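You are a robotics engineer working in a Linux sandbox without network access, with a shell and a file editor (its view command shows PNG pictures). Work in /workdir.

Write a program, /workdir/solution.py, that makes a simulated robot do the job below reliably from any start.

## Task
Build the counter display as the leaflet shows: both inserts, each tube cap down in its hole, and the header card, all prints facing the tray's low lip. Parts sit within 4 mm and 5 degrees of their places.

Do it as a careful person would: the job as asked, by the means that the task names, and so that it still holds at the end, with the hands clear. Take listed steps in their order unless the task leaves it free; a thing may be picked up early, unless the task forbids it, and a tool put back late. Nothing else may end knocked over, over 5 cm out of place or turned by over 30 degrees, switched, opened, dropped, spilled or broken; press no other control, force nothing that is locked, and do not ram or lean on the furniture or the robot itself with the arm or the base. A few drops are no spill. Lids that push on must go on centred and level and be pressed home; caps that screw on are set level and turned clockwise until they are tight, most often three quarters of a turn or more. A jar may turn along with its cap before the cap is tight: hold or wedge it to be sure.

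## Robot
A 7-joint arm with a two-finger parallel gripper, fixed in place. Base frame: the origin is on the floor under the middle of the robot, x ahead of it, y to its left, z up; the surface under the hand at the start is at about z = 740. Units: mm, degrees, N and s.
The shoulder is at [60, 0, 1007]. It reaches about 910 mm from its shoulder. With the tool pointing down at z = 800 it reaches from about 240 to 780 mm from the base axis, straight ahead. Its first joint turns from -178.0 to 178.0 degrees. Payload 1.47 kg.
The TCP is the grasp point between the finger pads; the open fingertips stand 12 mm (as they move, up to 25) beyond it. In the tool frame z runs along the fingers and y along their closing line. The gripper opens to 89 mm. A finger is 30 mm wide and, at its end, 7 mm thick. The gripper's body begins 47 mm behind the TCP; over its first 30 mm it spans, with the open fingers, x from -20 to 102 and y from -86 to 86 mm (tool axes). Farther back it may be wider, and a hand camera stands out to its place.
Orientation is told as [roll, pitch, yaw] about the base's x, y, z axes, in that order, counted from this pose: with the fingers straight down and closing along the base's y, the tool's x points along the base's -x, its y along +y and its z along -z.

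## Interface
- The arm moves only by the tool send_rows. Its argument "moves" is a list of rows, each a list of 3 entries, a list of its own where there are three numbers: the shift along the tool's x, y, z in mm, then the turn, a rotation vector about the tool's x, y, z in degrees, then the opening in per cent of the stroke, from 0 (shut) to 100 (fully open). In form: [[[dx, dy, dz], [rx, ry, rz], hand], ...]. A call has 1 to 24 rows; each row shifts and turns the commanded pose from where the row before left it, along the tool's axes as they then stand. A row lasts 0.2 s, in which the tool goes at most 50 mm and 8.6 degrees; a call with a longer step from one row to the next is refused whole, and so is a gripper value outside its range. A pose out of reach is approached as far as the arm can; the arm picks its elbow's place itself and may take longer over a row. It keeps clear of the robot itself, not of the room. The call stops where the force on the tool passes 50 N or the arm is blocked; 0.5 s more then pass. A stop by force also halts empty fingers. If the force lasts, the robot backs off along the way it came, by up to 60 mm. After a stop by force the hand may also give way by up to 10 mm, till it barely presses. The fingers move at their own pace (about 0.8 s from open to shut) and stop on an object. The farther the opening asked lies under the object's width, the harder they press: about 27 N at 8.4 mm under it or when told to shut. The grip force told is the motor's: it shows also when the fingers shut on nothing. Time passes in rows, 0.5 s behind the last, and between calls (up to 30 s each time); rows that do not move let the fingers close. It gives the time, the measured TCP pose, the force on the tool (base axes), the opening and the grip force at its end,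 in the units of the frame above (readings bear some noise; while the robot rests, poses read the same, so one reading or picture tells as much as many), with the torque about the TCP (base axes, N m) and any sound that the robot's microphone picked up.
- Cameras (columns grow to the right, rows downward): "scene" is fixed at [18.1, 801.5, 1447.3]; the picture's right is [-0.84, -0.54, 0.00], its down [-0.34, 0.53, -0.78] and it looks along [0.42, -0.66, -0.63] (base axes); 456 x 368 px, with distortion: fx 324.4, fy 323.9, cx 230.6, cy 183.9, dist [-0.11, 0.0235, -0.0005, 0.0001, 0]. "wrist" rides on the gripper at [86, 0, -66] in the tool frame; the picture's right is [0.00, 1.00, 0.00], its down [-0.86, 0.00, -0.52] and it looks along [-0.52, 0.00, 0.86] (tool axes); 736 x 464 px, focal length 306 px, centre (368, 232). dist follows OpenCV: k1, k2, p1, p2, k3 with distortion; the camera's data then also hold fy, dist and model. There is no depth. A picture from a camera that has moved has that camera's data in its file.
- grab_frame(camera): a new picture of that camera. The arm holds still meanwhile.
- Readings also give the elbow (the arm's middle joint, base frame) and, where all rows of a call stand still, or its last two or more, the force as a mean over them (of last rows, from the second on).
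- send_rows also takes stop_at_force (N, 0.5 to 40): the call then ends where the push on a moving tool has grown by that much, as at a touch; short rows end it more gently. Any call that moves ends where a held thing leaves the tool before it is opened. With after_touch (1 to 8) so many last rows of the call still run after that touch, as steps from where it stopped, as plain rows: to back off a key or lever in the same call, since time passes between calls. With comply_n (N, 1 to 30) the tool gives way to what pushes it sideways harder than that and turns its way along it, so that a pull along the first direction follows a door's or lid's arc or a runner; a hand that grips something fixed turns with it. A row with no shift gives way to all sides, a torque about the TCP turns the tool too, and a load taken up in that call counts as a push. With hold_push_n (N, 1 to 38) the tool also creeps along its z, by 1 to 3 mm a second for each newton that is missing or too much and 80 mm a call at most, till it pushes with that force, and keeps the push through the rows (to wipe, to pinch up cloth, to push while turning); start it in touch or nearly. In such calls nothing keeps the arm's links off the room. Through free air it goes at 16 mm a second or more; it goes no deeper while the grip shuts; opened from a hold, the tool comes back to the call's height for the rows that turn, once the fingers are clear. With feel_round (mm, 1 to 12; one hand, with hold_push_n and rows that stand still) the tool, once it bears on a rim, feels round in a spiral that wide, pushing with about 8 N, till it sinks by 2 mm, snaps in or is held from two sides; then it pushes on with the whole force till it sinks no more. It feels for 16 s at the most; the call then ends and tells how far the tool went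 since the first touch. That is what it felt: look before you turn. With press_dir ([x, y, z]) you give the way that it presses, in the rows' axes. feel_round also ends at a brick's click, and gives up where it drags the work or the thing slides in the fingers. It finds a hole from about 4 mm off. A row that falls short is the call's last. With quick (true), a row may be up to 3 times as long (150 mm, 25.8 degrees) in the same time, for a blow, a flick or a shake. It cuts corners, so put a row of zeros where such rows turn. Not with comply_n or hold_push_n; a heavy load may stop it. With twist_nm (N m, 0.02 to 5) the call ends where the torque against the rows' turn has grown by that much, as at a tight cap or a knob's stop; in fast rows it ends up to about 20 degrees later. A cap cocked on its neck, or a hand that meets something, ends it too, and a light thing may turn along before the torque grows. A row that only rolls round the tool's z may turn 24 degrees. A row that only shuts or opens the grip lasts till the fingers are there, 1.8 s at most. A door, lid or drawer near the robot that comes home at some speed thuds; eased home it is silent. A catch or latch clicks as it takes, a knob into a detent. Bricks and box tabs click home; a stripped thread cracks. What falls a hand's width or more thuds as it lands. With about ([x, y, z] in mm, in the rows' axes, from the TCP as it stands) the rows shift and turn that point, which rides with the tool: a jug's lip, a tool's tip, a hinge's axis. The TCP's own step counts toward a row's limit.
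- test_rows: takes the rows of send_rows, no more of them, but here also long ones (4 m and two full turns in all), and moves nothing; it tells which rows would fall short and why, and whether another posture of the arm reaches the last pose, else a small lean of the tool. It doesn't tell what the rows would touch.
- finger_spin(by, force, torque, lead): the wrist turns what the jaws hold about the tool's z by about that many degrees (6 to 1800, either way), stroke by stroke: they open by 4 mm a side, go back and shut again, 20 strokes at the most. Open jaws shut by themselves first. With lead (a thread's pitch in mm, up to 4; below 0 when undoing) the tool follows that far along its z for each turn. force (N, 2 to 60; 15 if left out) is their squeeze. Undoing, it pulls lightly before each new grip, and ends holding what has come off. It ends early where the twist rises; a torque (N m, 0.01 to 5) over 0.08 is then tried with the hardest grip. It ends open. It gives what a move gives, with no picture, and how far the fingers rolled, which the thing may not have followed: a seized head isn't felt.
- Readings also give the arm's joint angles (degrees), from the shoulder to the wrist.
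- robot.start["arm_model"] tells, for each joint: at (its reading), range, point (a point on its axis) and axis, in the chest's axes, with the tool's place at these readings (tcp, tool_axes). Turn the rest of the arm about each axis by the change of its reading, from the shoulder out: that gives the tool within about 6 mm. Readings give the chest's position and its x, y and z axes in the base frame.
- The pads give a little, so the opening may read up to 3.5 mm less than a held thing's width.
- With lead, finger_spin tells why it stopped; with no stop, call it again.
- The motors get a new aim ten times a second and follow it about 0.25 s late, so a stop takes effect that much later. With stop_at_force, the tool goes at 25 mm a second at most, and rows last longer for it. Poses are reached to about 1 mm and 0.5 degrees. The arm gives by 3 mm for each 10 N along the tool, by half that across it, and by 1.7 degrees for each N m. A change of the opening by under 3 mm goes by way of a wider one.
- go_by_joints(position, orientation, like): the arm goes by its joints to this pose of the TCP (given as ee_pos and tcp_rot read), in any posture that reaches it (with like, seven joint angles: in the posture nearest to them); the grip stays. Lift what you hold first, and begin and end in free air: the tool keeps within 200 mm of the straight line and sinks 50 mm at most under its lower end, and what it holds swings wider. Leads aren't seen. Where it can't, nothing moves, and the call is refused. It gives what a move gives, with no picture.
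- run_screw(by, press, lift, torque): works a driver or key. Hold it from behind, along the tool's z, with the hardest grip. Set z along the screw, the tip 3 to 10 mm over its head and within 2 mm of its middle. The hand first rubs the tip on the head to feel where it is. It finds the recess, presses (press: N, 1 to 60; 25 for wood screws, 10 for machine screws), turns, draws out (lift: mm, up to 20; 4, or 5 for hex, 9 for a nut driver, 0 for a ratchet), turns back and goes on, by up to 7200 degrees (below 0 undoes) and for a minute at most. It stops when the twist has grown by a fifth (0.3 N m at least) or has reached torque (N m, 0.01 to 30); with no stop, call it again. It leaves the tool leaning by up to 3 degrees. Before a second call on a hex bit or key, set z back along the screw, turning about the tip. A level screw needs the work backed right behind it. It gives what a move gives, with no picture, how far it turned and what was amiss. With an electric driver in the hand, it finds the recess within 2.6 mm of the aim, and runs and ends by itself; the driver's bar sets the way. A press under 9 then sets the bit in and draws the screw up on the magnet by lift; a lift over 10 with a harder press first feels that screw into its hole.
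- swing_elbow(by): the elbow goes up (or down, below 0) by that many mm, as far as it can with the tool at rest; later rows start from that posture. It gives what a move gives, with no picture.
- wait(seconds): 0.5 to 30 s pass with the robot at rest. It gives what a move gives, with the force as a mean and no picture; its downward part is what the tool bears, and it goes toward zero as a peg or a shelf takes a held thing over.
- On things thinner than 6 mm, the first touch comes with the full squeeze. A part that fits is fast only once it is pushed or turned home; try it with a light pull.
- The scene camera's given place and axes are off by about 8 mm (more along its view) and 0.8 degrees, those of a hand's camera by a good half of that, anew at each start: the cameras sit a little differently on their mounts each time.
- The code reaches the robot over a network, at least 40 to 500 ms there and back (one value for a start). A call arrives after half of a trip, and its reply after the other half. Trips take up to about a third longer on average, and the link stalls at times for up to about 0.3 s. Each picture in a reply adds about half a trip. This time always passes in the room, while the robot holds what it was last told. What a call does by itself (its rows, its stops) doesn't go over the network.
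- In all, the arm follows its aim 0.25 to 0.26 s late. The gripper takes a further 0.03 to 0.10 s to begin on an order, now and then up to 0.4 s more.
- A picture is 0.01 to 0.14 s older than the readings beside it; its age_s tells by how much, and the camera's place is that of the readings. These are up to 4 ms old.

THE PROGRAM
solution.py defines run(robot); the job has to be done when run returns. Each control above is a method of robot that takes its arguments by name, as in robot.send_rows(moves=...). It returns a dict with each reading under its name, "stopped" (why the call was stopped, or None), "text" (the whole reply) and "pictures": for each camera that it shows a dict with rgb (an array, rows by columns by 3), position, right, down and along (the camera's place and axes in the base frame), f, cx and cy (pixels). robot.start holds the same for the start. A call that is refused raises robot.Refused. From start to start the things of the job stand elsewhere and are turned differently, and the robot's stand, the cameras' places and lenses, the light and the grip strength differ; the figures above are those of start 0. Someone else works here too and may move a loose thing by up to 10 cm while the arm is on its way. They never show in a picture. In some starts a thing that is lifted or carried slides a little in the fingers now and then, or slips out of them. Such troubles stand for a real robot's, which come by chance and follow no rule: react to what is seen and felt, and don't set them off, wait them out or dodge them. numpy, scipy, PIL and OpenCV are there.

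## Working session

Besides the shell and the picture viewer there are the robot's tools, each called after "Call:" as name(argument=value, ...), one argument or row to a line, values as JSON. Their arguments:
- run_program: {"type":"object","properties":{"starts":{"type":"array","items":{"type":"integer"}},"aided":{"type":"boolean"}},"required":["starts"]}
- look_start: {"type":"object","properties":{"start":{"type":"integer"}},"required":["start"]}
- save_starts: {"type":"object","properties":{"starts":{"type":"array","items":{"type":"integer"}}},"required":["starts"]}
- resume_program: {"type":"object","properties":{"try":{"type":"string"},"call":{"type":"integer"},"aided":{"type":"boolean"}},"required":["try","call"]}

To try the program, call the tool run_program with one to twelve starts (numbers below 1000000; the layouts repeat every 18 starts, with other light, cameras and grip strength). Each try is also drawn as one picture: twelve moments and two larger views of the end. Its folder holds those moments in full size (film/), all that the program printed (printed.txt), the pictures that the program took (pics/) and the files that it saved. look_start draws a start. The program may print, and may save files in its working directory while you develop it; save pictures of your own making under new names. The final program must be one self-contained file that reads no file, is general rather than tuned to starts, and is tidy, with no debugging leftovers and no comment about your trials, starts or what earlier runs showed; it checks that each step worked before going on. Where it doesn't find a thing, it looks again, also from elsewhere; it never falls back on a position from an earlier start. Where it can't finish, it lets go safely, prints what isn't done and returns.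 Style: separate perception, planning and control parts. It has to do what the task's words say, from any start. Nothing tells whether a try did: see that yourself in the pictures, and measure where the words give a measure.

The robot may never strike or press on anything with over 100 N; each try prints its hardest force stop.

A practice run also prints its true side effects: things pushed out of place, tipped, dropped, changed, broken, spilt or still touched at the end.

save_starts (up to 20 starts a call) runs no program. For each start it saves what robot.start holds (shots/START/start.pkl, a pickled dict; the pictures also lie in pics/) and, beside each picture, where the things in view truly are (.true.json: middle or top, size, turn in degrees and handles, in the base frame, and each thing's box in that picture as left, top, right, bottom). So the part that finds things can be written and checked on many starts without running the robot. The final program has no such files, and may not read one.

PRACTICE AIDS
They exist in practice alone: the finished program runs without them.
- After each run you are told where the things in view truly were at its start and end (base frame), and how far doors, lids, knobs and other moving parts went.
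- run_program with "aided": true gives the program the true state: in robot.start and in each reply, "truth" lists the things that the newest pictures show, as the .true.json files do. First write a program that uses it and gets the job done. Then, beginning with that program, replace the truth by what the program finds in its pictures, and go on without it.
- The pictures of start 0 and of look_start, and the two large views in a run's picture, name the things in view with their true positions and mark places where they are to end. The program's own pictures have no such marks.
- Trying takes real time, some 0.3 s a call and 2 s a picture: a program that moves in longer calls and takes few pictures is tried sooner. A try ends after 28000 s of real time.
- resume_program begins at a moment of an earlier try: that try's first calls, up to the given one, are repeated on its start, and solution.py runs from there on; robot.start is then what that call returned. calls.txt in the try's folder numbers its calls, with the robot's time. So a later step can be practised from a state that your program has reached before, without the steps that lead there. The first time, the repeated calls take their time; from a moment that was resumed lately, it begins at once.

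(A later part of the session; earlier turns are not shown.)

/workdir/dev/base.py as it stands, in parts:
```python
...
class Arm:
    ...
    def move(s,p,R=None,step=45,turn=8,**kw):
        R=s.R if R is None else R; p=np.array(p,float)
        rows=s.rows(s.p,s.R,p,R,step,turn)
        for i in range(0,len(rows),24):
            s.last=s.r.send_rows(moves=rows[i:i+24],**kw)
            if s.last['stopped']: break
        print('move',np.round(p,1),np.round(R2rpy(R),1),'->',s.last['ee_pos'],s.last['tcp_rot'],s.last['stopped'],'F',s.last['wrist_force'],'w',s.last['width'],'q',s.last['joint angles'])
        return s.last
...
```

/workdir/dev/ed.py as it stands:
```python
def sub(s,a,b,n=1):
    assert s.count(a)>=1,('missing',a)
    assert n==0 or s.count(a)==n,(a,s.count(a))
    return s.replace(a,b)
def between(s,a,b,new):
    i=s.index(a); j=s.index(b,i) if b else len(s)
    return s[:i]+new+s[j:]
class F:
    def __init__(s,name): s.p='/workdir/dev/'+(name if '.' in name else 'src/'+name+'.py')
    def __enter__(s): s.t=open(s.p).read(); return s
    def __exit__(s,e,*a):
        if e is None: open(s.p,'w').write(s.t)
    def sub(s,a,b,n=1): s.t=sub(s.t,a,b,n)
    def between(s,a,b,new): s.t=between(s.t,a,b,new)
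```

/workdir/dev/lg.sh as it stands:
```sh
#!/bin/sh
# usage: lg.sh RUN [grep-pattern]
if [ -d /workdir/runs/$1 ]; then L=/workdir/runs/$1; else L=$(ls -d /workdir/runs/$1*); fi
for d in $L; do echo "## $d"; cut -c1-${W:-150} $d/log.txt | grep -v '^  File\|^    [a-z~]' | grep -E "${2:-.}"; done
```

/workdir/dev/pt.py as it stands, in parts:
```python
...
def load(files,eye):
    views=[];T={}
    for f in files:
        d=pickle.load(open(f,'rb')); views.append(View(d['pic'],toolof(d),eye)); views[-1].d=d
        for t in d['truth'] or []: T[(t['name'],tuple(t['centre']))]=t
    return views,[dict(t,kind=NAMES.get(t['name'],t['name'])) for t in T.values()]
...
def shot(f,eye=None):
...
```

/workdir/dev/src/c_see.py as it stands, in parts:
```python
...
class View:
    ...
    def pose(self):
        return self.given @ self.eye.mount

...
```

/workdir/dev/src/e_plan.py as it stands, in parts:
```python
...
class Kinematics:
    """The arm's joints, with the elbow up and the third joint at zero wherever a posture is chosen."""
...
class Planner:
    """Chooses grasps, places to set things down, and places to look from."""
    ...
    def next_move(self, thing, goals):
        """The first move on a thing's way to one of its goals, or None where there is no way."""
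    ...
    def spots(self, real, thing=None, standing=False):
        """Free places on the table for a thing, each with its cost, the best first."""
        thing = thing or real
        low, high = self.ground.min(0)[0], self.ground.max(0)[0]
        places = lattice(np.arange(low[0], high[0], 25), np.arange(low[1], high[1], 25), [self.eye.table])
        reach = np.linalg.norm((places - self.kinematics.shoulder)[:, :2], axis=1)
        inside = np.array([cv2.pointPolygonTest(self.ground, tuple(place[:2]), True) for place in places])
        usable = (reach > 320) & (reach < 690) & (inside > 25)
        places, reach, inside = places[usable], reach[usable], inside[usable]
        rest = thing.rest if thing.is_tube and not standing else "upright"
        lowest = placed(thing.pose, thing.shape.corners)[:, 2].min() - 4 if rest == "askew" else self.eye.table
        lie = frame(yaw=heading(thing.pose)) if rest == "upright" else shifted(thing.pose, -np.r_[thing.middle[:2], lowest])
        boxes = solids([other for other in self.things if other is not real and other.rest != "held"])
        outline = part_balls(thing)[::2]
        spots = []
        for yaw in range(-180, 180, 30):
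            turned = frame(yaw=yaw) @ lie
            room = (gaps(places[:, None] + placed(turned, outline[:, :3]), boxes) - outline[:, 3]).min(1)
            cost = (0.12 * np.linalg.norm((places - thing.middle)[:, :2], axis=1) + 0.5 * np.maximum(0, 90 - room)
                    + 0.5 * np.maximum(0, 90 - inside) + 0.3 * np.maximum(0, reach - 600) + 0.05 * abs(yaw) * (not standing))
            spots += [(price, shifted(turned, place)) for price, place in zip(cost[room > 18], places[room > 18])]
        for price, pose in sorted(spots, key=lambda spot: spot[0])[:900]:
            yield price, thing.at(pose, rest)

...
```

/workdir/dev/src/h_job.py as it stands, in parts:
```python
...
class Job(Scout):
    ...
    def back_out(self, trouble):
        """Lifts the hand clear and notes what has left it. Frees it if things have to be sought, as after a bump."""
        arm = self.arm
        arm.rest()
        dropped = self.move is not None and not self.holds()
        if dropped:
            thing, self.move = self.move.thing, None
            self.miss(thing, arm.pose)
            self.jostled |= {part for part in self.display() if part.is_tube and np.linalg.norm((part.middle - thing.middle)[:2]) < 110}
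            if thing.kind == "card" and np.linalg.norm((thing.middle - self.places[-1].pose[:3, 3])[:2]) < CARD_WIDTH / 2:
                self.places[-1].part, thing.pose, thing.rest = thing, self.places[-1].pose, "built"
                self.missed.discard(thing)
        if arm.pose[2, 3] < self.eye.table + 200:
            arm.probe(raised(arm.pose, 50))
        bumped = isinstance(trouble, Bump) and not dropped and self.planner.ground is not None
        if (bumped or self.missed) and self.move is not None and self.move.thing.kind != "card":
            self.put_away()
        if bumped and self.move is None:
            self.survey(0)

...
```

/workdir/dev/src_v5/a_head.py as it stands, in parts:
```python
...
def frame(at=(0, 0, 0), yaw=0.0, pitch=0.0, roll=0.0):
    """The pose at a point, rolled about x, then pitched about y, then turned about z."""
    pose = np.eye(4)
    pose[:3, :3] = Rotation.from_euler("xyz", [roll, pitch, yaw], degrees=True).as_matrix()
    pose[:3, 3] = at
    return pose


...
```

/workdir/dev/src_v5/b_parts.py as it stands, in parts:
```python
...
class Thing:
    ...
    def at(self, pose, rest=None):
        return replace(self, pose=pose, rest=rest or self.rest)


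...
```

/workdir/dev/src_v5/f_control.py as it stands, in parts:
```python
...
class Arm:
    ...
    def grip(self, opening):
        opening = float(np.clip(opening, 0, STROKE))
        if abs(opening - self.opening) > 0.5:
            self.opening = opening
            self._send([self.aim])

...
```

```bash
cd /workdir; W=200 dev/lg.sh 034_start62 | awk '$1>=200 && $1<=250'; grep -l SHORT runs/032*/log.txt; grep -B6 -A6 -h SHORT runs/032*/log.txt | cut -c1-330;  W=200 dev/lg.sh 034_start60 | awk '$1>=400 && $1<=420';  W=200 dev/lg.sh 034_start65 | awk '$1>=130 && $1<=146'
```

```text
 202   326    stop: stopped in row 7: the force on the [663.1, 330.9, 766.7] [1.1, 0.1, -0.1] [0.03, 0.04, -0.02] w 30.3
 204   329 take cream tube lying [654.  321.7 748.5] -> upright [654.  296.7 790.5] flanks cost 12/0/77
 210   339   refit p028 cream tube True 0.91 moved [-0.4  0.1  0. ] err [-0.4 -0.2  0.5 -0.4] tilt 98
 215   347   took w 31.5
 220   356   hold p029 True 0.85 [-0.5  0.7  0.  -0.3  0.5  0.3] err [-0.  -0.4 -0.3 -0.2] tilt 0 w 31.5
 222   359    stop: stopped in row 5: the force on the [631.4, 303.0, 829.8] [0.7, 0.4, 2.5] [0.0, -0.04, 0.02] w 37.3
 222   359   TROUBLE the table was not where it was expected
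 228   367   hold p030 True 0.79 [  0.5  -5.3 -37.4  -4.4  -0.1  -0.1] err [-0.2 -0.4 -4.1  0.6] tilt 1 w 37.3
 228   367   TROUBLE the way of the cream tube has changed
 234   375   hold p031 True 0.74 [ 0.3  2.2  1.6  2.  -0.3 -0.1] err [ 0.4 -0.3 -2.  -0.1] tilt 3 w 37.3
 237   381    stop: stopped in row 8: the force on the [529.8, 279.0, 829.0] [0.1, -0.2, 0.0] [0.0, 0.01, -0.01] w 37.3
 239   384 take cream tube upright [554.  271.7 790.5] -> built [631.5  63.3 830.5] top cost 0/0/17
 244   392   refit p032 cream tube True 0.70 moved [-0.3  0.5  5.6] err [0.7 0.2 0.5 5.4] tilt 0
 249   398   took w 6.2
 404   644    stop: stopped in row 7: the force on the [608.9, -226.6, 767.6] [0.2, 0.7, 0.1] [-0.01, 0.01, 0.0] w 28.6
 406   647 take green tube lying [ 615.5 -216.1  748.6] -> upright [ 615.5 -216.1  790.6] flanks cost 12/0/49
 412   658   refit p051 green tube True 0.87 moved [4.6 7.4 0.1] err [ 0.1  0.3  0.6 -0.1] tilt 98
 412   658   TROUBLE the green tube has shifted
 414   662 take green tube lying [ 620.1 -208.7  748.6] -> upright [ 615.5 -216.1  790.6] flanks cost 12/0/51
 418   666   refit p052 green tube True 0.76 moved [-0.2  0.4 -0.3] err [ 0.1  0.6  0.6 -0.3] tilt 98
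 135   232   refit p020 cream tube True 0.93 moved [ 0.5  0.4 -0.2] err [ 0.2  0.5  0.4 -0. ] tilt 98
 140   239   took w 31.4
 145   249   TROUBLE the cream tube has left the fingers
```

```bash
cd /workdir; grep -l SHORT runs/034*/log.txt; f=$(grep -l "310 .*SHORT" runs/034*/log.txt); grep -B6 -A14 -h SHORT $f | sed 's/np.float64//g' | cut -c1-260
```

```text
runs/034_start57/log.txt
runs/034_start61/log.txt
 295   444    stop: stopped in row 6: the force on the [540.1, 359.8, 783.6] [0.1, -0.4, 0.1] [-0.02, 0.0, 0.02] w 29.8
 297   447 take cream tube upright [552.3 340.7 790.5] -> built [587.3  36.8 830.5] top cost 0/0/11
 302   456   refit p042 cream tube True 0.77 moved [ 2.7  0.  -5.1] err [ 2.1 -0.3  0.5 -4.7] tilt 0
 307   462   took w 6.3
 308   464    stop: stopped in row 8: the held thing left the tool; the commanded pose is now the measured one [599.0, 127.8, 919.7] [1.8, -3.5, 1.1] [0.29, 0.15, 0.0] w 0.3
 308   464   TROUBLE the arm was stopped
 310   468   SHORT 10 [(45.0), (40.0), (36.0), (31.0), (26.0), (21.0), (17.0), (13.0), (10.0), (9.0)] [22.4 16.3 -8.6 96.5  2.8 67.3 13.5] time_s: 467.7
ee_pos: [595.5, 143.3, 967.2]
tcp_rot: [-0.2, 0.1, 179.6]
wrist_force: [1.1, 0.4, 0.4]
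torque: [0.02, -0.01, -0.03]
width: 0.3
grip_force: 22.4
joint angles: [22.4, 16.3, -8.6, 96.5, 2.8, 67.3, 13.5]
elbow: [190.0, 40.6, 1272.2]
joints allow a turn about the tool's z of: [170.0, -190.0
 310   468 FIND cream tube [597.4 134.7 748.5]
 326   492   display p046 True (np.int64(315), (0.82)) moved [ 0.1 -0.5] [-0.3 -0.1  0.5 -0.5] [-0.6  0.3  0.5 -0.5] [-0.1  0.5  0.5 -0.3]
 326   492   found True upright [568.2 303.  790.5] err [ 0.2 -0.   0.5  1.4] tilt 0
 326   492 take cream tube upright [568.2 303.  790.5] -> built [587.   37.3 830.5] top cost 0/0/9
 331   505   refit p047 cream tube True 0.77 moved [ 0.7 -0.6 -4.4] err [ 0.9 -0.6  0.5 -3. ] tilt 0
```

```bash
cd /workdir; python3 - <<'E'
exec(open('/workdir/dev/ed.py').read())
with F('h_job') as f:
    f.sub('''        if dropped:
            thing, self.move = self.move.thing, None
''','''        if dropped:
            arm.grip(self.move.grasp.release)
            thing, self.move = self.move.thing, None
''')
with F('e_plan') as f:
    f.sub('''        """Free places on the table for a thing, each with its cost, the best first."""
        thing = thing or real
''','''        """Free places on the table for a thing, each with its cost, the best first.

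        A tube that is askew is let go as it is; if on its narrow side, then rolled and a little higher, to topple it.
        """
        thing = thing or real
        on_edge = thing.is_tube and abs(thing.pose[2, 0]) > 0.95
        thing = thing.at(thing.pose @ frame(yaw=22 * on_edge))
''')
    f.sub('''[:, 2].min() - 4 if rest == "askew"''','''[:, 2].min() - 4 - 16 * on_edge if rest == "askew"''')
E
cat > /tmp/r.py <<'E'
exec(open('/workdir/dev/pt.py').read())
st=pickle.load(open('runs/034_start62/state4.pk','rb'))
kin=Kinematics(np.add(st['start']['chest position'],st['start']['arm_model']['point'][0]))
for f in sorted(glob.glob('runs/034_start62/p0[345]*.pkl')):
    d=pickle.load(open(f,'rb'))
    if not any(t[2]=='askew' for t in d['things']): continue
    v=shot(f); W=v.things; P=Planner(kin,v.eye,W); P.ground=st['ground']; t=[t for t in W if t.rest=='askew'][0]
    m=P.next_move(t,[]); print(f,t.pose[2,:3],m and (m.target.pose[2],m.target.middle,m.grasp.cost,m.put.cost,m.put.pose[:3,2]))
E
python3 /tmp/r.py
```

```text
runs/034_start62/p043.pkl [-1.    0.02  0.08] (array([ -0.91,   0.4 ,   0.08, 772.44]), array([ 553.98, -103.28,  776.49]), 7.8, np.float64(20.44042514367984), array([-0.05,  0.37, -0.93]))
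runs/034_start62/p048.pkl [-1.   -0.01  0.09] (array([ -0.93,   0.36,   0.09, 772.44]), array([ 553.98, -103.28,  776.74]), 0.0, np.float64(10.853478423246047), array([-0.05,  0.37, -0.93]))
```

```bash
cd /workdir && cat dev/mk.sh && dev/mk.sh && wc -l dev/src/*.py solution.py && cat dev/src/a_head.py dev/src/b_parts.py
```

```text
#!/bin/sh
# mk.sh | mk.sh final | mk.sh resume RUNDIR K [END]
cd /workdir; cat dev/src/*.py > solution.py; [ "$1" = final ] || cat dev/debug.py >> solution.py
if [ "$1" = resume ]; then echo "RESUME='/workdir/runs/$2/state$3.pk'; RESUME_END=${4:-11}" >> solution.py; grep "=== FILL $3 " runs/$2/log.txt; fi
python3 -m py_compile solution.py; python3 -m pyflakes solution.py 2>/dev/null | head; rm -rf __pycache__
[ -n "$DROPS" ] && echo "DROPS=$DROPS" >> solution.py; true
    95 dev/src/a_head.py
   248 dev/src/b_parts.py
   384 dev/src/c_see.py
   116 dev/src/d_stock.py
   624 dev/src/e_plan.py
   132 dev/src/f_control.py
   236 dev/src/g_scout.py
   403 dev/src/h_job.py
  2358 solution.py
  4596 total
"""Builds the counter display: two inserts, eight tubes and the header card go into the tray.

Units are millimetres, degrees and newtons. Poses are 4 x 4 matrices in the base frame.
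"""
import collections
import copy
import itertools
from dataclasses import dataclass, field, replace

import cv2
import numpy as np
from scipy.sparse.csgraph import dijkstra
from scipy.spatial.transform import Rotation


# ======================================================================================
# Geometry
# ======================================================================================

UP = np.array([0.0, 0, 1])


def frame(at=(0, 0, 0), yaw=0.0, pitch=0.0, roll=0.0):
    """The pose at a point, rolled about x, then pitched about y, then turned about z."""
    pose = np.eye(4)
    pose[:3, :3] = Rotation.from_euler("xyz", [roll, pitch, yaw], degrees=True).as_matrix()
    pose[:3, 3] = at
    return pose


def twisted(twist):
    """The pose of a shift and a rotation vector."""
    pose = np.eye(4)
    pose[:3, :3] = Rotation.from_rotvec(twist[3:6], degrees=True).as_matrix()
    pose[:3, 3] = twist[:3]
    return pose


def twist_between(start, end):
    """The shift and the rotation vector that lead from one pose to another, in the first one's axes."""
    step = inverse(start) @ end
    return np.r_[step[:3, 3], Rotation.from_matrix(step[:3, :3]).as_rotvec(degrees=True)]


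def apart(one, other):
    """The distance and the angle between two poses."""
    twist = twist_between(one, other)
    return np.linalg.norm(twist[:3]), np.linalg.norm(twist[3:])


def shifted(pose, shift):
    moved = pose.copy()
    moved[:3, 3] += shift
    return moved


def raised(pose, height):
    return shifted(pose, (0, 0, height))


def inverse(pose):
    return np.linalg.inv(pose)


def placed(poses, points):
    """Points given in the axes of one pose, or of a stack of poses, in the base frame."""
    return points @ np.swapaxes(poses[..., :3, :3], -1, -2) + poses[..., None, :3, 3]


def heading(pose):
    """The azimuth of a pose's x axis."""
    return np.degrees(np.arctan2(pose[1, 0], pose[0, 0]))


def wrapped(angle):
    return (angle + 180) % 360 - 180


def unit(vectors):
    return vectors / np.maximum(np.linalg.norm(vectors, axis=-1, keepdims=True), 1e-9)


def lattice(xs, ys, zs):
    return np.array(list(itertools.product(xs, ys, zs)), float)


def circle(radius, centre, count=24):
    angles = np.linspace(0, 2 * np.pi, count, endpoint=False)
    return np.c_[np.cos(angles), np.sin(angles), 0 * angles] * radius + centre


def ramp(values, low, high):
    return np.clip((values - low) / (high - low), 0, 1)


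# ======================================================================================
# The parts and the leaflet's plan
# ======================================================================================
# A part's origin is the middle of its underside, z is up and the print faces -y.
# The underside of a tube is its cap.

TABLE_HEIGHT = 740.0
TRAY_FLOOR, TRAY_RIM = 4.0, 38.0
WELL_FRONT, WELL_BACK, SLOT_MIDDLE = -60.4, 53.7, 58.7
INSERT_LENGTH, INSERT_WIDTH = 189.0, 55.0
INSERT_HEIGHTS = {"tall insert": 54.0, "low insert": 32.0}
INSERT_PLACES = {"tall insert": WELL_BACK - 28.4, "low insert": WELL_FRONT + 29.2}
HOLE_PITCH, HOLE_RADIUS, HOLE_DEPTH = 47.0, 13.4, 18.0
HOLE_XS = HOLE_PITCH * np.array([-1.5, -0.5, 0.5, 1.5])
TUBE_LENGTH, CRIMP_WIDTH, CAP_RADIUS, CAP_HEIGHT = 100.0, 38.0, 12.0, 17.5
CARD_WIDTH, CARD_HEIGHT, CARD_THICKNESS, CARD_FOOT = 189.0, 200.0, 2.8, 8.0
TUBE_ROWS = {"tall insert": ("cream", "cream", "pink", "pink"), "low insert": ("pink", "green", "green", "green")}


@dataclass
class Patch:
    """Points that show a colour, or any other colour, to a camera on the side that they face."""
    colour: str
    points: np.ndarray
    shown: bool = True
    facing: tuple = None


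@dataclass
class Rim:
    """Points on the border of a coloured surface, with the directions out of it and in which it faces.

    In pictures the colour ends there, or gives way to a "darker" or "paler" one.
    """
    colour: str
    points: np.ndarray
    outward: np.ndarray
    facing: np.ndarray
    beyond: str = "darker"


@dataclass
class Rest:
    """A way in which a part rests: its pose in the axes of a spot, and the patches that it shows.

    The spot may be raised by several heights and be turned in several ways. The first patch lies
    at the spot and is tried with the print toward the robot; the second is the one that tells most about the turn.
    """
    pose: np.ndarray
    patches: list
    yaws: range
    pitches: range = range(1)
    rolls: range = range(1)
    heights: range = range(1)


@dataclass
class Shape:
    """What a part looks like and which room it takes.

    pieces:  the corners of the convex pieces that make up the part; colour fills its outline
    boxes:   (pose, half size) of boxes that cover it
    rests:   the ways in which it rests, the usual one first
    grain:   the step in which it is sought
    sure:    the share of its edges that a close view must show for it to be there
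    """
    pieces: list
    colour: str
    boxes: list
    rests: dict
    rims: list = field(default_factory=list)
    grain: float = 8.0
    sure: float = 0.55

    def __post_init__(self):
        self.corners = np.vstack(self.pieces)
        self.middle = (self.corners.min(0) + self.corners.max(0)) / 2


def box(xs, ys, zs, pose=np.eye(4)):
    low, high = np.array([xs, ys, zs], float).T
    return pose @ frame((low + high) / 2), (high - low) / 2


def both(half):
    return (-half, half)


def tray_shape():
    side = [(-63.5, 0), (63.5, 0), (63.5, TRAY_RIM), (24, TRAY_RIM), (-63.5, 20)]
    around = np.r_[lattice(both(110), (-45, 0, 45), [25]), lattice((-75, -25, 25, 75), both(75), [25])]
    patches = [Patch("brown", lattice([0], [0], (5, 15))),
               Patch("brown", lattice((-92, -45, 45, 92), (-56, 0, 56), [15])),
               Patch("brown", around, shown=False)]
    boxes = [box(both(99), both(63.5), (0, 20)), box(both(99), (WELL_BACK, 63.5), (0, TRAY_RIM)),
             box((-99, -96), (-30, 63.5), (0, TRAY_RIM)), box((96, 99), (-30, 63.5), (0, TRAY_RIM))]
    corners = np.array([(x, y, z) for x in both(99) for y, z in side], float)
    return Shape([corners], "brown", boxes, {"upright": Rest(np.eye(4), patches, range(-90, 90, 6))}, sure=0.5)


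def insert_shape(height):
    xs, ys = both(INSERT_LENGTH / 2), both(INSERT_WIDTH / 2)
    spokes = circle(1, (0, 0, 0), 32)
    rims = [Rim("tan", HOLE_RADIUS * spokes + (x, 0, height), -spokes, UP) for x in HOLE_XS]
    for sign in both(1):
        rims += [Rim("tan", lattice(np.linspace(-92, 92, 47), [sign * ys[1]], [height]), (0, sign, 0), UP),
                 Rim("tan", lattice([sign * xs[1]], np.linspace(-25, 25, 13), [height]), (sign, 0, 0), UP)]
    around = np.r_[lattice(both(103), (-15, 15), [height]), lattice((-70, 0, 70), both(36), [height])]
    patches = [Patch("tan", lattice([0], [0], [height])),
               Patch("tan", np.r_[lattice((-88, -47, 0, 47, 88), (-21, 21), [height]), lattice(both(47), [0], [height])]),
               Patch("bright tan", lattice(HOLE_XS, both(5), [height]), shown=False),
               Patch("bright tan", around, shown=False)]
    rests = {"upright": Rest(np.eye(4), patches, range(-90, 90, 5)),
             "askew": Rest(frame((0, 0, -height)), patches, range(-90, 90, 9), range(-12, 13, 12), range(-30, 31, 15),
                           range(int(height), int(height) + 50, 9))}
    return Shape([lattice(xs, ys, (0, height))], "tan", [box(xs, ys, (0, height))], rests, rims, grain=6.0)


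def tube_section(height):
    """Half the width and half the thickness of a tube at a height."""
    return np.array([np.interp(height, (CAP_HEIGHT, 93), (CAP_RADIUS, half)) for half in (CRIMP_WIDTH / 2, 0.8)])


def tube_face(xs, zs):
    """Points on a tube's printed face."""
    return np.array([(x, -0.85 * tube_section(z)[1], z) for x in xs for z in zs])


def tube_shape(colour):
    sections = [circle(1, (0, 0, z), 32) * (*tube_section(z), 1) for z in (0, CAP_HEIGHT, 36, 55, 74, 93, TUBE_LENGTH)]
    body = np.r_[tube_face(both(6), (30, 45)), tube_face(both(9), (60, 75))]
    beside = np.r_[lattice(both(20), [0], (10, 40)), lattice(both(25), [0], (70, 95)), lattice(both(8), [0], [109])]
    lying = [Patch(colour + " print", tube_face((-8, 0, 8), (42, 50, 58))), Patch(colour + " print", body),
             Patch(colour, np.r_[tube_face((-12, 0, 12), [90]), tube_face(both(5), [24])]),
             Patch("white", tube_face((-5, 0, 5), (5, 11))), Patch("table", beside),
             Patch(colour, tube_face([0], (-8, 7)), shown=False)]
    standing = [Patch(colour + " print", lattice([0], [0], (30, 55, 80))), Patch(colour + " print", body * (1, 0, 1)),
                Patch(colour, lattice((-12, 0, 12), [0], [88])),
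                Patch(colour, np.r_[lattice([0], both(20), (25, 55)), lattice(both(10), both(12), [95])], shown=False)]
    print_up = frame((0, 0, 8), roll=-98) @ frame((0, 0, -TUBE_LENGTH / 2))
    neck, crimp = Patch(colour + " print", lattice([0], [0], (22, 30))), Patch(colour, lattice([0], [0], (88, 92)))
    aloft = [Patch(colour + " print", lattice([0], [0], (45, 60, 75))), Patch(colour, lattice(both(14), [0], (88, 96))),
             Patch(colour, np.r_[lattice(both(26), [0], [92]), lattice(both(12), [0], [108])], shown=False)]
    rests = {"lying": Rest(print_up, lying, range(-180, 180, 10)),
             "upright": Rest(np.eye(4), standing, range(-90, 90, 10)),
             "askew": Rest(frame(pitch=90) @ frame((0, 0, -90)), [crimp, Patch("white", lattice([0], [0], (4, 12))), neck, *aloft],
                           range(-180, 180, 12), range(-84, 61, 12), range(0, 180, 45), range(3, 140, 6)),
             "wedged": Rest(frame((0, 0, -12)), [neck, crimp, *aloft],
                            range(-90, 90, 20), range(-30, 31, 6), range(-30, 31, 6), range(-6, 9, 7))}
    boxes = [box(both(15.5), both(12.5), (0, 55)), box(both(CRIMP_WIDTH / 2), both(7.5), (55, TUBE_LENGTH))]
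    spokes = circle(1, (0, 0, 0), 32)
    rims = [Rim("coloured", sections[1], -UP, spokes, "paler"), Rim("cap", sections[0], -UP, spokes)]
    return Shape([np.r_[pair] for pair in zip(sections, sections[1:])], "part", boxes, rests, rims, grain=5.0, sure=0.5)


def card_shape():
    xs, ys, front = both(CARD_WIDTH / 2), both(CARD_THICKNESS / 2), (0, -1, 0)
    patches = [Patch("card", lattice([0], [0], (55, 90)), facing=front),
               Patch("card", lattice((-84, -40, 40, 84), [0], (55, 90)), facing=front),
               Patch("card", lattice(both(80), [0], (10, 25)), facing=front),
               Patch("card", lattice(both(106), [0], (20, 60, 100)), shown=False, facing=front),
               Patch("pale", lattice(np.linspace(-80, 80, 7), [-3], (160, 188)), facing=front),
               Patch("white", lattice((-48, -16, 16, 48), [-16], [12]))]
    rims = [Rim("lit board", lattice(np.linspace(-90, 90, 16), [y], [CARD_HEIGHT]), (0, np.sign(y), 0), UP) for y in ys]
    for x in xs:
        end, across = (np.sign(x), 0, 0), np.linspace(-0.6, 0.6, 4)
        rims += [*[Rim("board", lattice([x], [y], np.arange(10, CARD_HEIGHT, 8)), (0, np.sign(y), 0), end) for y in ys],
                 Rim("board", lattice([x], across, [0]), -UP, end),
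                 Rim("board", lattice([x], across, [CARD_HEIGHT]), UP, end, "paler")]
    return Shape([lattice(xs, ys, (0, CARD_HEIGHT))], "print", [box(xs, ys, (0, CARD_HEIGHT))],
                 {"upright": Rest(frame((0, 0, CARD_FOOT), roll=2), patches, range(-180, 180, 5))}, rims, sure=0.3)


def block_shape():
    xs, ys = both(60), both(35)
    return Shape([lattice(xs, ys, (0, 34))], "white", [box(xs, ys, (0, 34))], {})


def obstacle_shape():
    return Shape([lattice(both(40), both(40), (0, 60))], "part", [box(both(40), both(40), (0, 60))], {})


def leaflet_shape():
    slant = frame(roll=-27)
    sheet = lambda xs, zs: placed(slant, lattice(xs, [0], zs))
    patches = [Patch("table", lattice([0], [-14], [0])),
               Patch("paper", sheet(np.linspace(-195, 195, 9), [9])),
               Patch("paper", sheet(both(198), (40, 80, 120))),
               Patch("coloured", sheet((35, 50, 65, 130, 150, 170), (42, 58))),
               Patch("table", lattice(np.linspace(-195, 195, 7), [-14], [0])),
               *[Patch("table", sheet([x], (3, 12, 21, 30))) for x in both(226)]]
    corners = np.r_[sheet(both(210), (0, 297)), lattice(both(210), [193], [0])]
    boxes = [box(both(210), (0, 60), (0, 297), slant), box(both(210), (60, 193), (0, 110))]
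    return Shape([corners], "paper", boxes, {"upright": Rest(np.eye(4), patches, range(-135, -45, 3))}, grain=10.0)


def tin_shape():
    patches = [Patch("blue", lattice([0], [0], (15, 35))), Patch("blue", circle(22, (0, 0, 20), 8)),
               Patch("blue", circle(55, (0, 0, 5), 8), shown=False)]
    corners = np.r_[circle(35, (0, 0, 0)), circle(35, (0, 0, 110))]
    return Shape([corners], "part", [box(both(40), both(40), (0, 120))], {"upright": Rest(np.eye(4), patches, range(1))})


SHAPES = {"tray": tray_shape(), "card": card_shape(), "block": block_shape(), "leaflet": leaflet_shape(),
          "tin": tin_shape(), "obstacle": obstacle_shape(),
          **{name: insert_shape(height) for name, height in INSERT_HEIGHTS.items()},
          **{colour + " tube": tube_shape(colour) for colour in ("cream", "pink", "green")}}


@dataclass(eq=False)
class Thing:
    """A part in the room. rest is how it rests, or "held", or "built" once in the display.

    riders are things that move with it, with their poses in its axes.
    """
    kind: str
    pose: np.ndarray
    rest: str = "upright"
    riders: tuple = ()

    @property
    def shape(self):
        return SHAPES[self.kind]

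    @property
    def middle(self):
        return placed(self.pose, self.shape.middle[None])[0]

    @property
    def is_tube(self):
        return self.kind.endswith("tube")

    def at(self, pose, rest=None):
        return replace(self, pose=pose, rest=rest or self.rest)


def block_of(card):
    """The slotted block in which a card stands."""
    level = frame((*card.pose[:2, 3], card.pose[2, 3] - CARD_FOOT), heading(card.pose))
    return Thing("block", level)


def solids(things):
    """The boxes that cover some things: poses that map into each box's axes, and half sizes."""
    boxes = [(inverse(thing.pose @ pose), half) for thing in things for pose, half in thing.shape.boxes]
    return np.reshape([pose for pose, _ in boxes], (-1, 4, 4)), np.reshape([half for _, half in boxes], (-1, 3))
```

```bash
cd /workdir && cat dev/src/c_see.py
```

```text
# ======================================================================================
# Perception
# ======================================================================================

# How far a fit may move a thing: shifts along, then turns about, its level axes or those of the pinch.
ON_TABLE = np.array([30, 30, 0, 0, 0, 15.0])
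LEANING = np.array([3, 3, 0, 2, 0, 1.0])
ASKEW = np.array([30, 30, 15, 20, 20, 20.0])
BETWEEN_PADS = np.array([10, 1, 10, 1, 10, 0.5])
DANGLING = np.array([5, 0.2, 0.15, 2, 1.2, 0])
GRIPPED = np.array([3, 0.15, 0, 2, 0, 0.1])
HANGING = np.array([0.25, 0.15, 8, 2, 3, 0.1])
NESTED = np.array([1, 1, 0, 0, 0, 0.5])
IN_SLOT = np.array([1.5, 1, 0, 2, 0, 0.5])
MOUNT_SPREAD = np.array([6, 6, 12, 0.8, 0.8, 0.8])
SPOTS_ASKEW = 1500


def colour_maps(rgb, grey):
    """For each named colour, how well each pixel shows it (0 to 1), judged against the table's grey."""
    red, green, blue = np.moveaxis(np.log((rgb + 6) / (grey + 6)), -1, 0)
    hue = np.degrees(np.arctan2(blue - green, red - green))
    strength, light = np.hypot(blue - green, red - green), green

    def tint(low, high, least):
        return ramp(hue, low - 4, low + 4) * ramp(hue, high + 4, high - 4) * ramp(strength, 0.7 * least, 1.3 * least)

    plain = ramp(strength, 0.14, 0.08)
    maps = {"plain": plain * ramp(light, -1.2, -0.9), "coloured": 1 - plain,
            "white": plain * ramp(light, 0.15, 0.3), "cap": ramp(strength, 0.34, 0.24) * ramp(light, -0.9, -0.6),
            "table": plain * ramp(light, 0.38, 0.24) * ramp(light, -1.2, -0.9),
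            "paper": ramp(strength, 0.2, 0.14) * ramp(light, 0.1, 0.24),
            "pale": ramp(strength, 0.3, 0.22) * ramp(light, 0.05, 0.25),
            "brown": tint(-56, -15, 0.17) * ramp(light, -0.1, -0.3),
            "card": tint(-62, -20, 0.09) * ramp(light, 0.2, 0.0),
            "tan": tint(-74, -46, 0.24),
            "pink": tint(-22, 30, 0.13), "green": tint(-170, -98, 0.13), "blue": tint(105, 165, 0.3),
            "cream": tint(-92, -44, 0.09),
            "board": tint(-95, -35, 0.08) * ramp(strength, 0.36, 0.28) * ramp(light, -0.7, -0.5),
            "black": ramp(light, -0.8, -1.0) * ramp(strength, 0.3, 0.2)}
    maps.update({"cream print": np.maximum(maps["cream"], maps["brown"]), "pink print": maps["pink"],
                 "green print": maps["green"], "cream": maps["cream"] * ramp(strength, 0.44, 0.35)})
    maps["bright tan"] = maps["tan"] * ramp(light, -0.2, 0.0)
    maps["lit board"] = np.maximum(maps["board"], maps["pale"])
    maps["part"] = np.maximum(maps["coloured"], maps["white"])
    maps["print"] = np.maximum(maps["card"], maps["pale"])
    return {name: (255 * values).astype(np.uint8) for name, values in maps.items()}


class View:
    """One picture of the wrist camera, taken at a pose of the tool."""

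    def __init__(self, picture, tool, eye):
        self.eye, self.given = eye, tool @ eye.given
        self.focal, self.centre = picture["f"], np.array([picture["cx"], picture["cy"]]) - 0.5
        self.rgb = cv2.GaussianBlur(np.asarray(picture["rgb"], np.float32), (0, 0), 0.6)
        self.maps = colour_maps(cv2.GaussianBlur(self.rgb, (0, 0), 0.7), self._table_grey())
        self.open = ~self._hand()

    @property
    def pose(self):
        return self.given @ self.eye.mount

    def project(self, points, pose=None):
        """The pixels of some points; those that are not in front of the lens fall far outside."""
        pose = self.pose if pose is None else pose
        seen = (points - pose[:3, 3]) @ pose[:3, :3]
        ahead = seen[..., 2:] > 15
        return np.where(ahead, seen[..., :2] / np.where(ahead, seen[..., 2:], 1) * self.focal + self.centre, -1e4)

    def lookup(self, image, pixels):
        """The values of an image at the nearest pixels, zero outside it."""
        height, width = image.shape[:2]
        column, row = np.moveaxis(np.rint(pixels).astype(int), -1, 0)
        inside = (column > 1) & (column < width - 2) & (row > 1) & (row < height - 2)
        return image[row * inside, column * inside] * inside

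    def colours(self, pixels):
        return cv2.remap(self.rgb, pixels.astype(np.float32), None, cv2.INTER_LINEAR, borderMode=cv2.BORDER_REPLICATE)

    def hides(self, things, points):
        """Which points lie behind or in any of the things, or close to the outline of a held one."""
        into, half = solids(things)
        half = half + np.reshape([1.5 * (thing.rest == "held") for thing in things for _ in thing.shape.boxes], (-1, 1))
        start, end = placed(into, self.pose[None, :3, 3]), placed(into, points)
        along = end - start + 1e-9
        low, high = (-half[:, None] - start) / along, (half[:, None] - start) / along
        enters, leaves = np.minimum(low, high).max(-1), np.maximum(low, high).min(-1)
        return ((enters < leaves) & (enters < 0.995) & (leaves > 0)).any(0)

    def cover(self, thing):
        """Takes a thing's outline out of the part of the picture that is looked at."""
        corners = thing.shape.corners
        spokes = np.linspace(corners, corners.mean(0), 12).reshape(-1, 3)
        pixels = self.project(placed(thing.pose, spokes))
        pixels = pixels[pixels[:, 0] > -1e4]
        if len(pixels) > 2:
            mask = np.zeros(self.open.shape, np.uint8)
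            cv2.fillConvexPoly(mask, cv2.convexHull(pixels.astype(np.int32)), 1)
            self.open = self.open & (cv2.dilate(mask, np.ones((5, 5), np.uint8)) == 0)

    def _table_grey(self):
        """The table's colour in this picture: the commonest one near the last known."""
        pixels = self.project(lattice(range(400, 780, 6), range(-330, 560, 6), [self.eye.table]))
        pixels = pixels[self.lookup(np.ones(self.rgb.shape[:2], bool), pixels)]
        if len(pixels) > 150:
            seen = np.log(self.colours(pixels[:, None])[:, 0] + 6)
            seen = seen[seen[:, 1] > np.log(55)]
            grey = np.median(seen, 0) if self.eye.grey is None else np.log(self.eye.grey + 6)
            for spread in (0.14, 0.08, 0.06):
                off = seen - grey
                alike = seen[(np.ptp(off, axis=1) < spread) & (np.abs(off[:, 1]) < 0.3)]
                if len(alike) > 60:
                    grey = np.median(alike, 0)
            if self.eye.grey is None:
                self.eye.grey = np.exp(grey) - 6
            return (np.exp(grey) - 6).astype(np.float32)
        return np.float32([120, 120, 120] if self.eye.grey is None else self.eye.grey)

    def _hand(self):
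        black = (self.maps["black"] > 128).astype(np.uint8)
        black[:int(self.centre[1]) + 25] = 0
        black = cv2.morphologyEx(black, cv2.MORPH_OPEN, np.ones((7, 7), np.uint8))
        black = cv2.morphologyEx(black, cv2.MORPH_CLOSE, np.ones((9, 9), np.uint8))
        return cv2.dilate(black, np.ones((9, 9), np.uint8)) > 0


@dataclass
class Edges:
    """Points of a thing, in its own axes, with the edges found for them in one view."""
    view: View
    points: np.ndarray
    normals: np.ndarray
    pixels: np.ndarray
    sought: int

    def misfit(self, pose, camera=None):
        return ((self.view.project(placed(pose, self.points), camera) - self.pixels) * self.normals).sum(1)


def silhouette(view, thing):
    """Points along a thing's outline in a view, with the outward normals there."""
    points, normals, hulls = [], [], []
    for corners in thing.shape.pieces:
        pixels = view.project(placed(thing.pose, corners))
        if pixels.min() <= -1e4:
            return np.zeros((0, 3)), np.zeros((0, 2))
        first = cv2.convexHull(pixels.astype(np.float32), returnPoints=False)[:, 0]
        second = np.roll(first, -1)
        sides = pixels[second] - pixels[first]
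        outward = unit(sides[:, ::-1] * (1, -1))
        outward *= np.sign((outward * (pixels[first] - pixels[first].mean(0))).sum(1, keepdims=True))
        ends = np.r_[0, np.cumsum(np.minimum(np.linalg.norm(sides, axis=1), 300))]
        side, share = np.divmod(np.interp(np.arange(1, ends[-1], 3), ends, np.arange(len(ends))), 1)
        side = side.astype(int)
        points.append(corners[first[side]] + share[:, None] * (corners[second[side]] - corners[first[side]]))
        normals.append(outward[side])
        hulls.append((outward, (outward * pixels[first]).sum(1)))
    points, normals = np.vstack(points), np.vstack(normals)
    pixels = view.project(placed(thing.pose, points))
    outer = np.all([(pixels @ outward.T - levels).max(1) > -0.15 for outward, levels in hulls], axis=0)
    return points[outer], normals[outer]


def rim_line(view, thing, rim):
    """The points of a rim that face the camera, with the normals that lead away from its colour."""
    pixels, ahead, outside = (view.project(placed(thing.pose, rim.points + step))
                              for step in (0, np.cross(rim.outward, rim.facing), rim.outward))
    normals = unit((ahead - pixels)[:, ::-1] * (1, -1))
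    normals *= np.sign(((outside - pixels) * normals).sum(1, keepdims=True))
    seen = ((placed(inverse(thing.pose), view.pose[None, :3, 3]) - rim.points) * rim.facing).sum(1) > 0
    return rim.points[seen], normals[seen]


def find_edges(view, thing, line, colour, reach, blockers, beyond=None):
    """Seeks, along each normal of a line, the strongest step from a colour to another, or to a darker or paler one."""
    points, normals = line
    world = placed(thing.pose, points)
    pixels = view.project(world)
    free = view.lookup(view.open, pixels) & ~view.hides(blockers, world)
    points, normals, pixels = points[free], normals[free], pixels[free]
    if not len(points):
        return Edges(view, points, normals, pixels, 0)
    offsets = np.arange(-reach, reach + 0.01, 0.25)
    along = lambda extra: pixels[:, None] + normals[:, None] * (offsets[None, :, None] + extra)
    step = np.linalg.norm(view.colours(along(0.9)) - view.colours(along(-0.9)), axis=-1)
    inner, outer = (view.lookup(view.maps[colour], along(extra)).astype(int) for extra in (-2.2, 2.2))
    ends = outer < inner - 80
    if beyond == "darker":
        ends |= view.colours(along(2.2)).sum(-1) < 0.82 * view.colours(along(-2.2)).sum(-1)
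    elif beyond == "paler":
        ends |= view.colours(along(2.2)).min(-1) > 1.18 * view.colours(along(-2.2)).min(-1)
    peak = (step >= np.roll(step, 1, 1)) & (step >= np.roll(step, -1, 1)) & (np.abs(offsets) < reach)
    merit = step * (peak & ends & (inner > 110) & view.lookup(view.open, along(2.2))) * (1 - 0.3 * np.abs(offsets) / reach)
    best, rows = merit.argmax(1).clip(1, len(offsets) - 2), np.arange(len(points))
    before, here, after = (step[rows, best + k] for k in (-1, 0, 1))
    offset = offsets[best] + 0.125 * (after - before) / np.maximum(2 * here - before - after, 1e-3)
    found = merit[rows, best] > 9
    return Edges(view, points[found], normals[found], (pixels + normals * offset[:, None])[found], len(points))


def edges_of(view, thing, reach, blockers):
    """The edges of a thing in a view. Those that lie in shadow or against a like colour are left out."""
    shape, facing = thing.shape, -unit(view.pose[:3, 3] - thing.middle) @ thing.pose[:3, 1]
    (points, normals), rims = silhouette(view, thing), shape.rims
    wanted, colour = np.full(len(points), thing.rest in shape.rests), shape.colour
    if thing.kind == "card":
        wanted[:] = facing > 0.2
        rims = [rim for rim in rims if abs(facing) < 0.06 or (abs(facing) < 0.35 and rim.outward[1] * facing >= 0)]
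        blockers = [*blockers, block_of(thing)] if thing.rest == "upright" else blockers
    elif thing.is_tube:
        dangling = thing.rest == "held" and abs(facing) < 0.2
        wanted = (thing.rest in ("lying", "askew")) | ((points[:, 2] > CAP_HEIGHT) & (not dangling))
        rims = rims if dangling else rims[:1]
        colour = thing.kind.replace("tube", "print") if thing.rest in ("upright", "wedged") else colour
    lines = [((points[wanted], normals[wanted]), colour, "darker" if thing.is_tube else None)]
    lines += [(rim_line(view, thing, rim), rim.colour, rim.beyond) for rim in rims]
    return [find_edges(view, thing, line, colour, reach, blockers, beyond) for line, colour, beyond in lines if len(line[0])]


def joint_edges(view, thing, reach, blockers):
    """The edges of a thing and of the inserts that ride in it, all as points of the thing."""
    group = [thing, *[rider.at(thing.pose @ rider.pose) for rider in thing.riders]]
    return [replace(found, points=placed(inverse(thing.pose) @ part.pose, found.points))
            for part in group if part is thing or part.kind in INSERT_HEIGHTS
            for found in edges_of(view, part, reach, [*blockers, *[other for other in group if other is not part]])]


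def adjusted(misfit, values, spread, scale):
    """The values, expected within a spread around zero, that make the misfits small; outliers count for little."""
    errors = misfit(values)
    slopes = np.stack([(misfit(values + 0.01 * step) - errors) / 0.01 for step in np.eye(len(values))], axis=1)
    change = np.zeros(len(values))
    for _ in range(8):
        weighted = slopes.T / (1 + ((errors + slopes @ change) / scale) ** 2)
        change = -np.linalg.solve(weighted @ slopes + np.diag(spread ** -2.0), weighted @ errors + values / spread ** 2)
    return values + change


@dataclass
class Fit:
    """A thing at a fitted pose, with how many of its edges were found there, and their share of those in view."""
    thing: Thing
    count: int
    share: float


def nudged(thing, twist, pivot=None):
    """A thing's pose after a twist in the axes of a pivot, by default the level ones at its origin."""
    pivot = frame(thing.pose[:3, 3], heading(thing.pose)) if pivot is None else pivot
    return pivot @ twisted(twist) @ inverse(pivot) @ thing.pose


class Eye:
    """Finds things in views. Learns how the camera really sits on the hand and how high the table is."""

    def __init__(self, picture, tool):
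        camera = frame(picture["position"])
        camera[:3, :3] = Rotation.from_matrix(np.transpose([picture["right"], picture["down"], picture["along"]])).as_matrix()
        self.given, self.mount = inverse(tool) @ camera, np.eye(4)
        self.table = TABLE_HEIGHT
        self.grey = None

    @staticmethod
    def likeness(views, patches, poses):
        """For each pose, how well the views show the patches (0 to 1); unseen patches count for little."""
        total = np.zeros(len(poses))
        for patch in patches:
            world = placed(poses, patch.points)
            shown, seen = np.zeros(world.shape[:2]), np.zeros(world.shape[:2])
            for view in views:
                pixels = view.project(world)
                weight = view.lookup(view.open, pixels).astype(float)
                if patch.facing is not None:
                    sight = unit(view.pose[:3, 3] - world)
                    weight *= ramp((sight * (poses[:, :3, :3] @ patch.facing)[:, None]).sum(-1), 0.08, 0.3)
                shown += weight * view.lookup(view.maps[patch.colour], pixels) / 255
                seen += weight
            share = (shown if patch.shown else seen - shown) / np.maximum(seen, 1e-6)
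            trust = np.minimum(seen, 1)
            total += np.log(0.02 + 0.98 * ((share * trust).sum(1) + 0.1) / (trust.sum(1) + 0.3))
        return np.exp(total / len(patches))

    def shows(self, views, thing):
        """How well the views show a thing at its pose; a tube may lie on either face."""
        poses = [thing.pose, thing.pose @ frame(yaw=180)] if thing.is_tube else [thing.pose]
        return self.likeness(views, thing.shape.rests[thing.rest].patches, np.array(poses)).max()

    def misses(self, view, thing, others):
        """Whether a view shows the whole place of a thing that rests on the table, and the thing is not there."""
        if thing.rest not in ("lying", "upright"):
            return False
        points = placed(thing.pose, thing.shape.rests[thing.rest].patches[1].points)
        sight = view.pose[:3, 3] - thing.middle
        if np.linalg.norm(sight) > 520 or unit(sight) @ (-thing.pose[:3, 1] if thing.kind == "card" else (0, 0, 1)) < 0.45:
            return False
        clear = view.lookup(view.open, view.project(points)) & ~view.hides(others, points)
        return clear.all() and self.shows([view], thing) < 0.35

    def search(self, views, kind, rest, spots, count=1):
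        """The likeliest poses of a kind of thing near some spots, as (likeness, thing)."""
        shape = SHAPES[kind]
        way = shape.rests[rest]

        def posed(places):
            poses = np.tile(np.eye(4), (len(places), 1, 1))
            poses[:, :3, :3] = Rotation.from_euler("xyz", places[:, 3:], degrees=True).as_matrix()
            poses[:, :3, 3] = places[:, :3]
            return poses @ way.pose

        def rated(places, patches):
            parts = np.array_split(places, len(places) // 20000 + 1) if len(places) else []
            return np.concatenate([[]] + [self.likeness(views, patches, posed(part)) for part in parts])

        spots = np.vstack([spots + height * UP for height in way.heights])
        scores = rated(np.c_[spots, np.tile((0, 0, -90), (len(spots), 1))], way.patches[:1])
        best = np.argsort(-scores)[:SPOTS_ASKEW if rest == "askew" else None]
        spots = spots[best[scores[best] > 0.4]]
        turns = lattice(way.rolls, way.pitches, way.yaws)
        places = np.c_[np.repeat(spots, len(turns), 0), np.tile(turns, (len(spots), 1))]
        places = places[rated(places, way.patches[1:2]) > 0.5]
        scores, found = rated(places, way.patches), []
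        steps = [shape.grain] * 2 + [span.step * (len(span) > 1) for span in (way.heights, way.rolls, way.pitches, way.yaws)]
        around = np.random.default_rng(0).uniform(-0.7, 0.7, (400, 6)) * steps
        while len(found) < count and scores.max(initial=0) > 0.3:
            near = places[scores.argmax()] + around
            fine = rated(near, way.patches)
            thing = Thing(kind, posed(near[fine >= fine.max() - 0.01].mean(0, keepdims=True))[0], rest)
            found.append((fine.max(), thing))
            middles = placed(inverse(thing.pose) @ posed(places), shape.middle[None])[:, 0]
            scores[(np.abs(middles - shape.middle) < np.ptp(shape.corners, axis=0) / 2 + 12).all(1)] = 0
        return sorted(found, key=lambda entry: -entry[0])

    def fit(self, views, thing, freedom=ON_TABLE, blockers=(), reaches=(7, 4, 2, 2), pivot=None):
        """Moves a thing till its edges lie on those in the views."""
        axes = np.eye(6)[freedom > 0]
        values, moved = np.zeros(len(axes)), thing
        for reach in reaches:
            edges = [found for view in views for found in joint_edges(view, moved, reach, blockers)]

            def misfit(trial):
                pose = nudged(thing, trial @ axes, pivot)
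                return np.concatenate([[]] + [found.misfit(pose) for found in edges])

            values = adjusted(misfit, values, axes @ freedom, max(0.5, reach / 4))
            moved = thing.at(nudged(thing, values @ axes, pivot))
        count = sum((np.abs(found.misfit(moved.pose)) < 1).sum() for found in edges)
        return Fit(moved, count, count / max(20, sum(found.sought for found in edges)))

    def best_fit(self, view, thing, freedom, starts, blockers=(), pivot=None):
        """Of the fits that begin at some twists away from a thing's pose, the one that explains most edges."""
        fits = [self.fit([view], thing.at(nudged(thing, np.array(start, float), pivot)), freedom, blockers,
                         (12, 7, 4, 2, 2), pivot) for start in starts]
        return max(fits, key=lambda fit: (fit.share > thing.shape.sure, fit.count))

    def steady_fit(self, view, thing, freedom, starts, blockers):
        """The fit of a thing that has most likely stayed where it was; a far one has to explain clearly more edges."""
        near = self.fit([view], thing, freedom, blockers, (4, 2, 2))
        far = self.best_fit(view, thing, freedom, starts, blockers)
        return far if far.count > 1.2 * near.count else near

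    def calibrate(self, views, things, blockers=(), reaches=(6, 4, 2, 2)):
        """Fits the camera's mount and the places of some things on the table to the views, all at once."""
        spread = np.r_[MOUNT_SPREAD, np.tile(ON_TABLE[[0, 1, 5]], len(things))]

        def posed(trial):
            return [nudged(thing, np.r_[x, y, 0, 0, 0, yaw]) for thing, (x, y, yaw) in zip(things, trial[6:].reshape(-1, 3))]

        for reach in reaches:
            pairs = [(thing, found) for thing in things for view in views
                     for found in edges_of(view, thing, reach, [other for other in blockers if other is not thing])]

            def misfit(trial):
                cameras = {view: view.given @ twisted(trial) for view in views}
                poses = dict(zip(things, posed(trial)))
                return np.concatenate([[]] + [found.misfit(poses[thing], cameras[found.view]) for thing, found in pairs])

            start = np.r_[twist_between(np.eye(4), self.mount), np.zeros(3 * len(things))]
            values = adjusted(misfit, start, spread, max(0.5, reach / 4))
            for thing, pose in zip(things, posed(values)):
                thing.pose = pose
            self.mount = twisted(values)
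```

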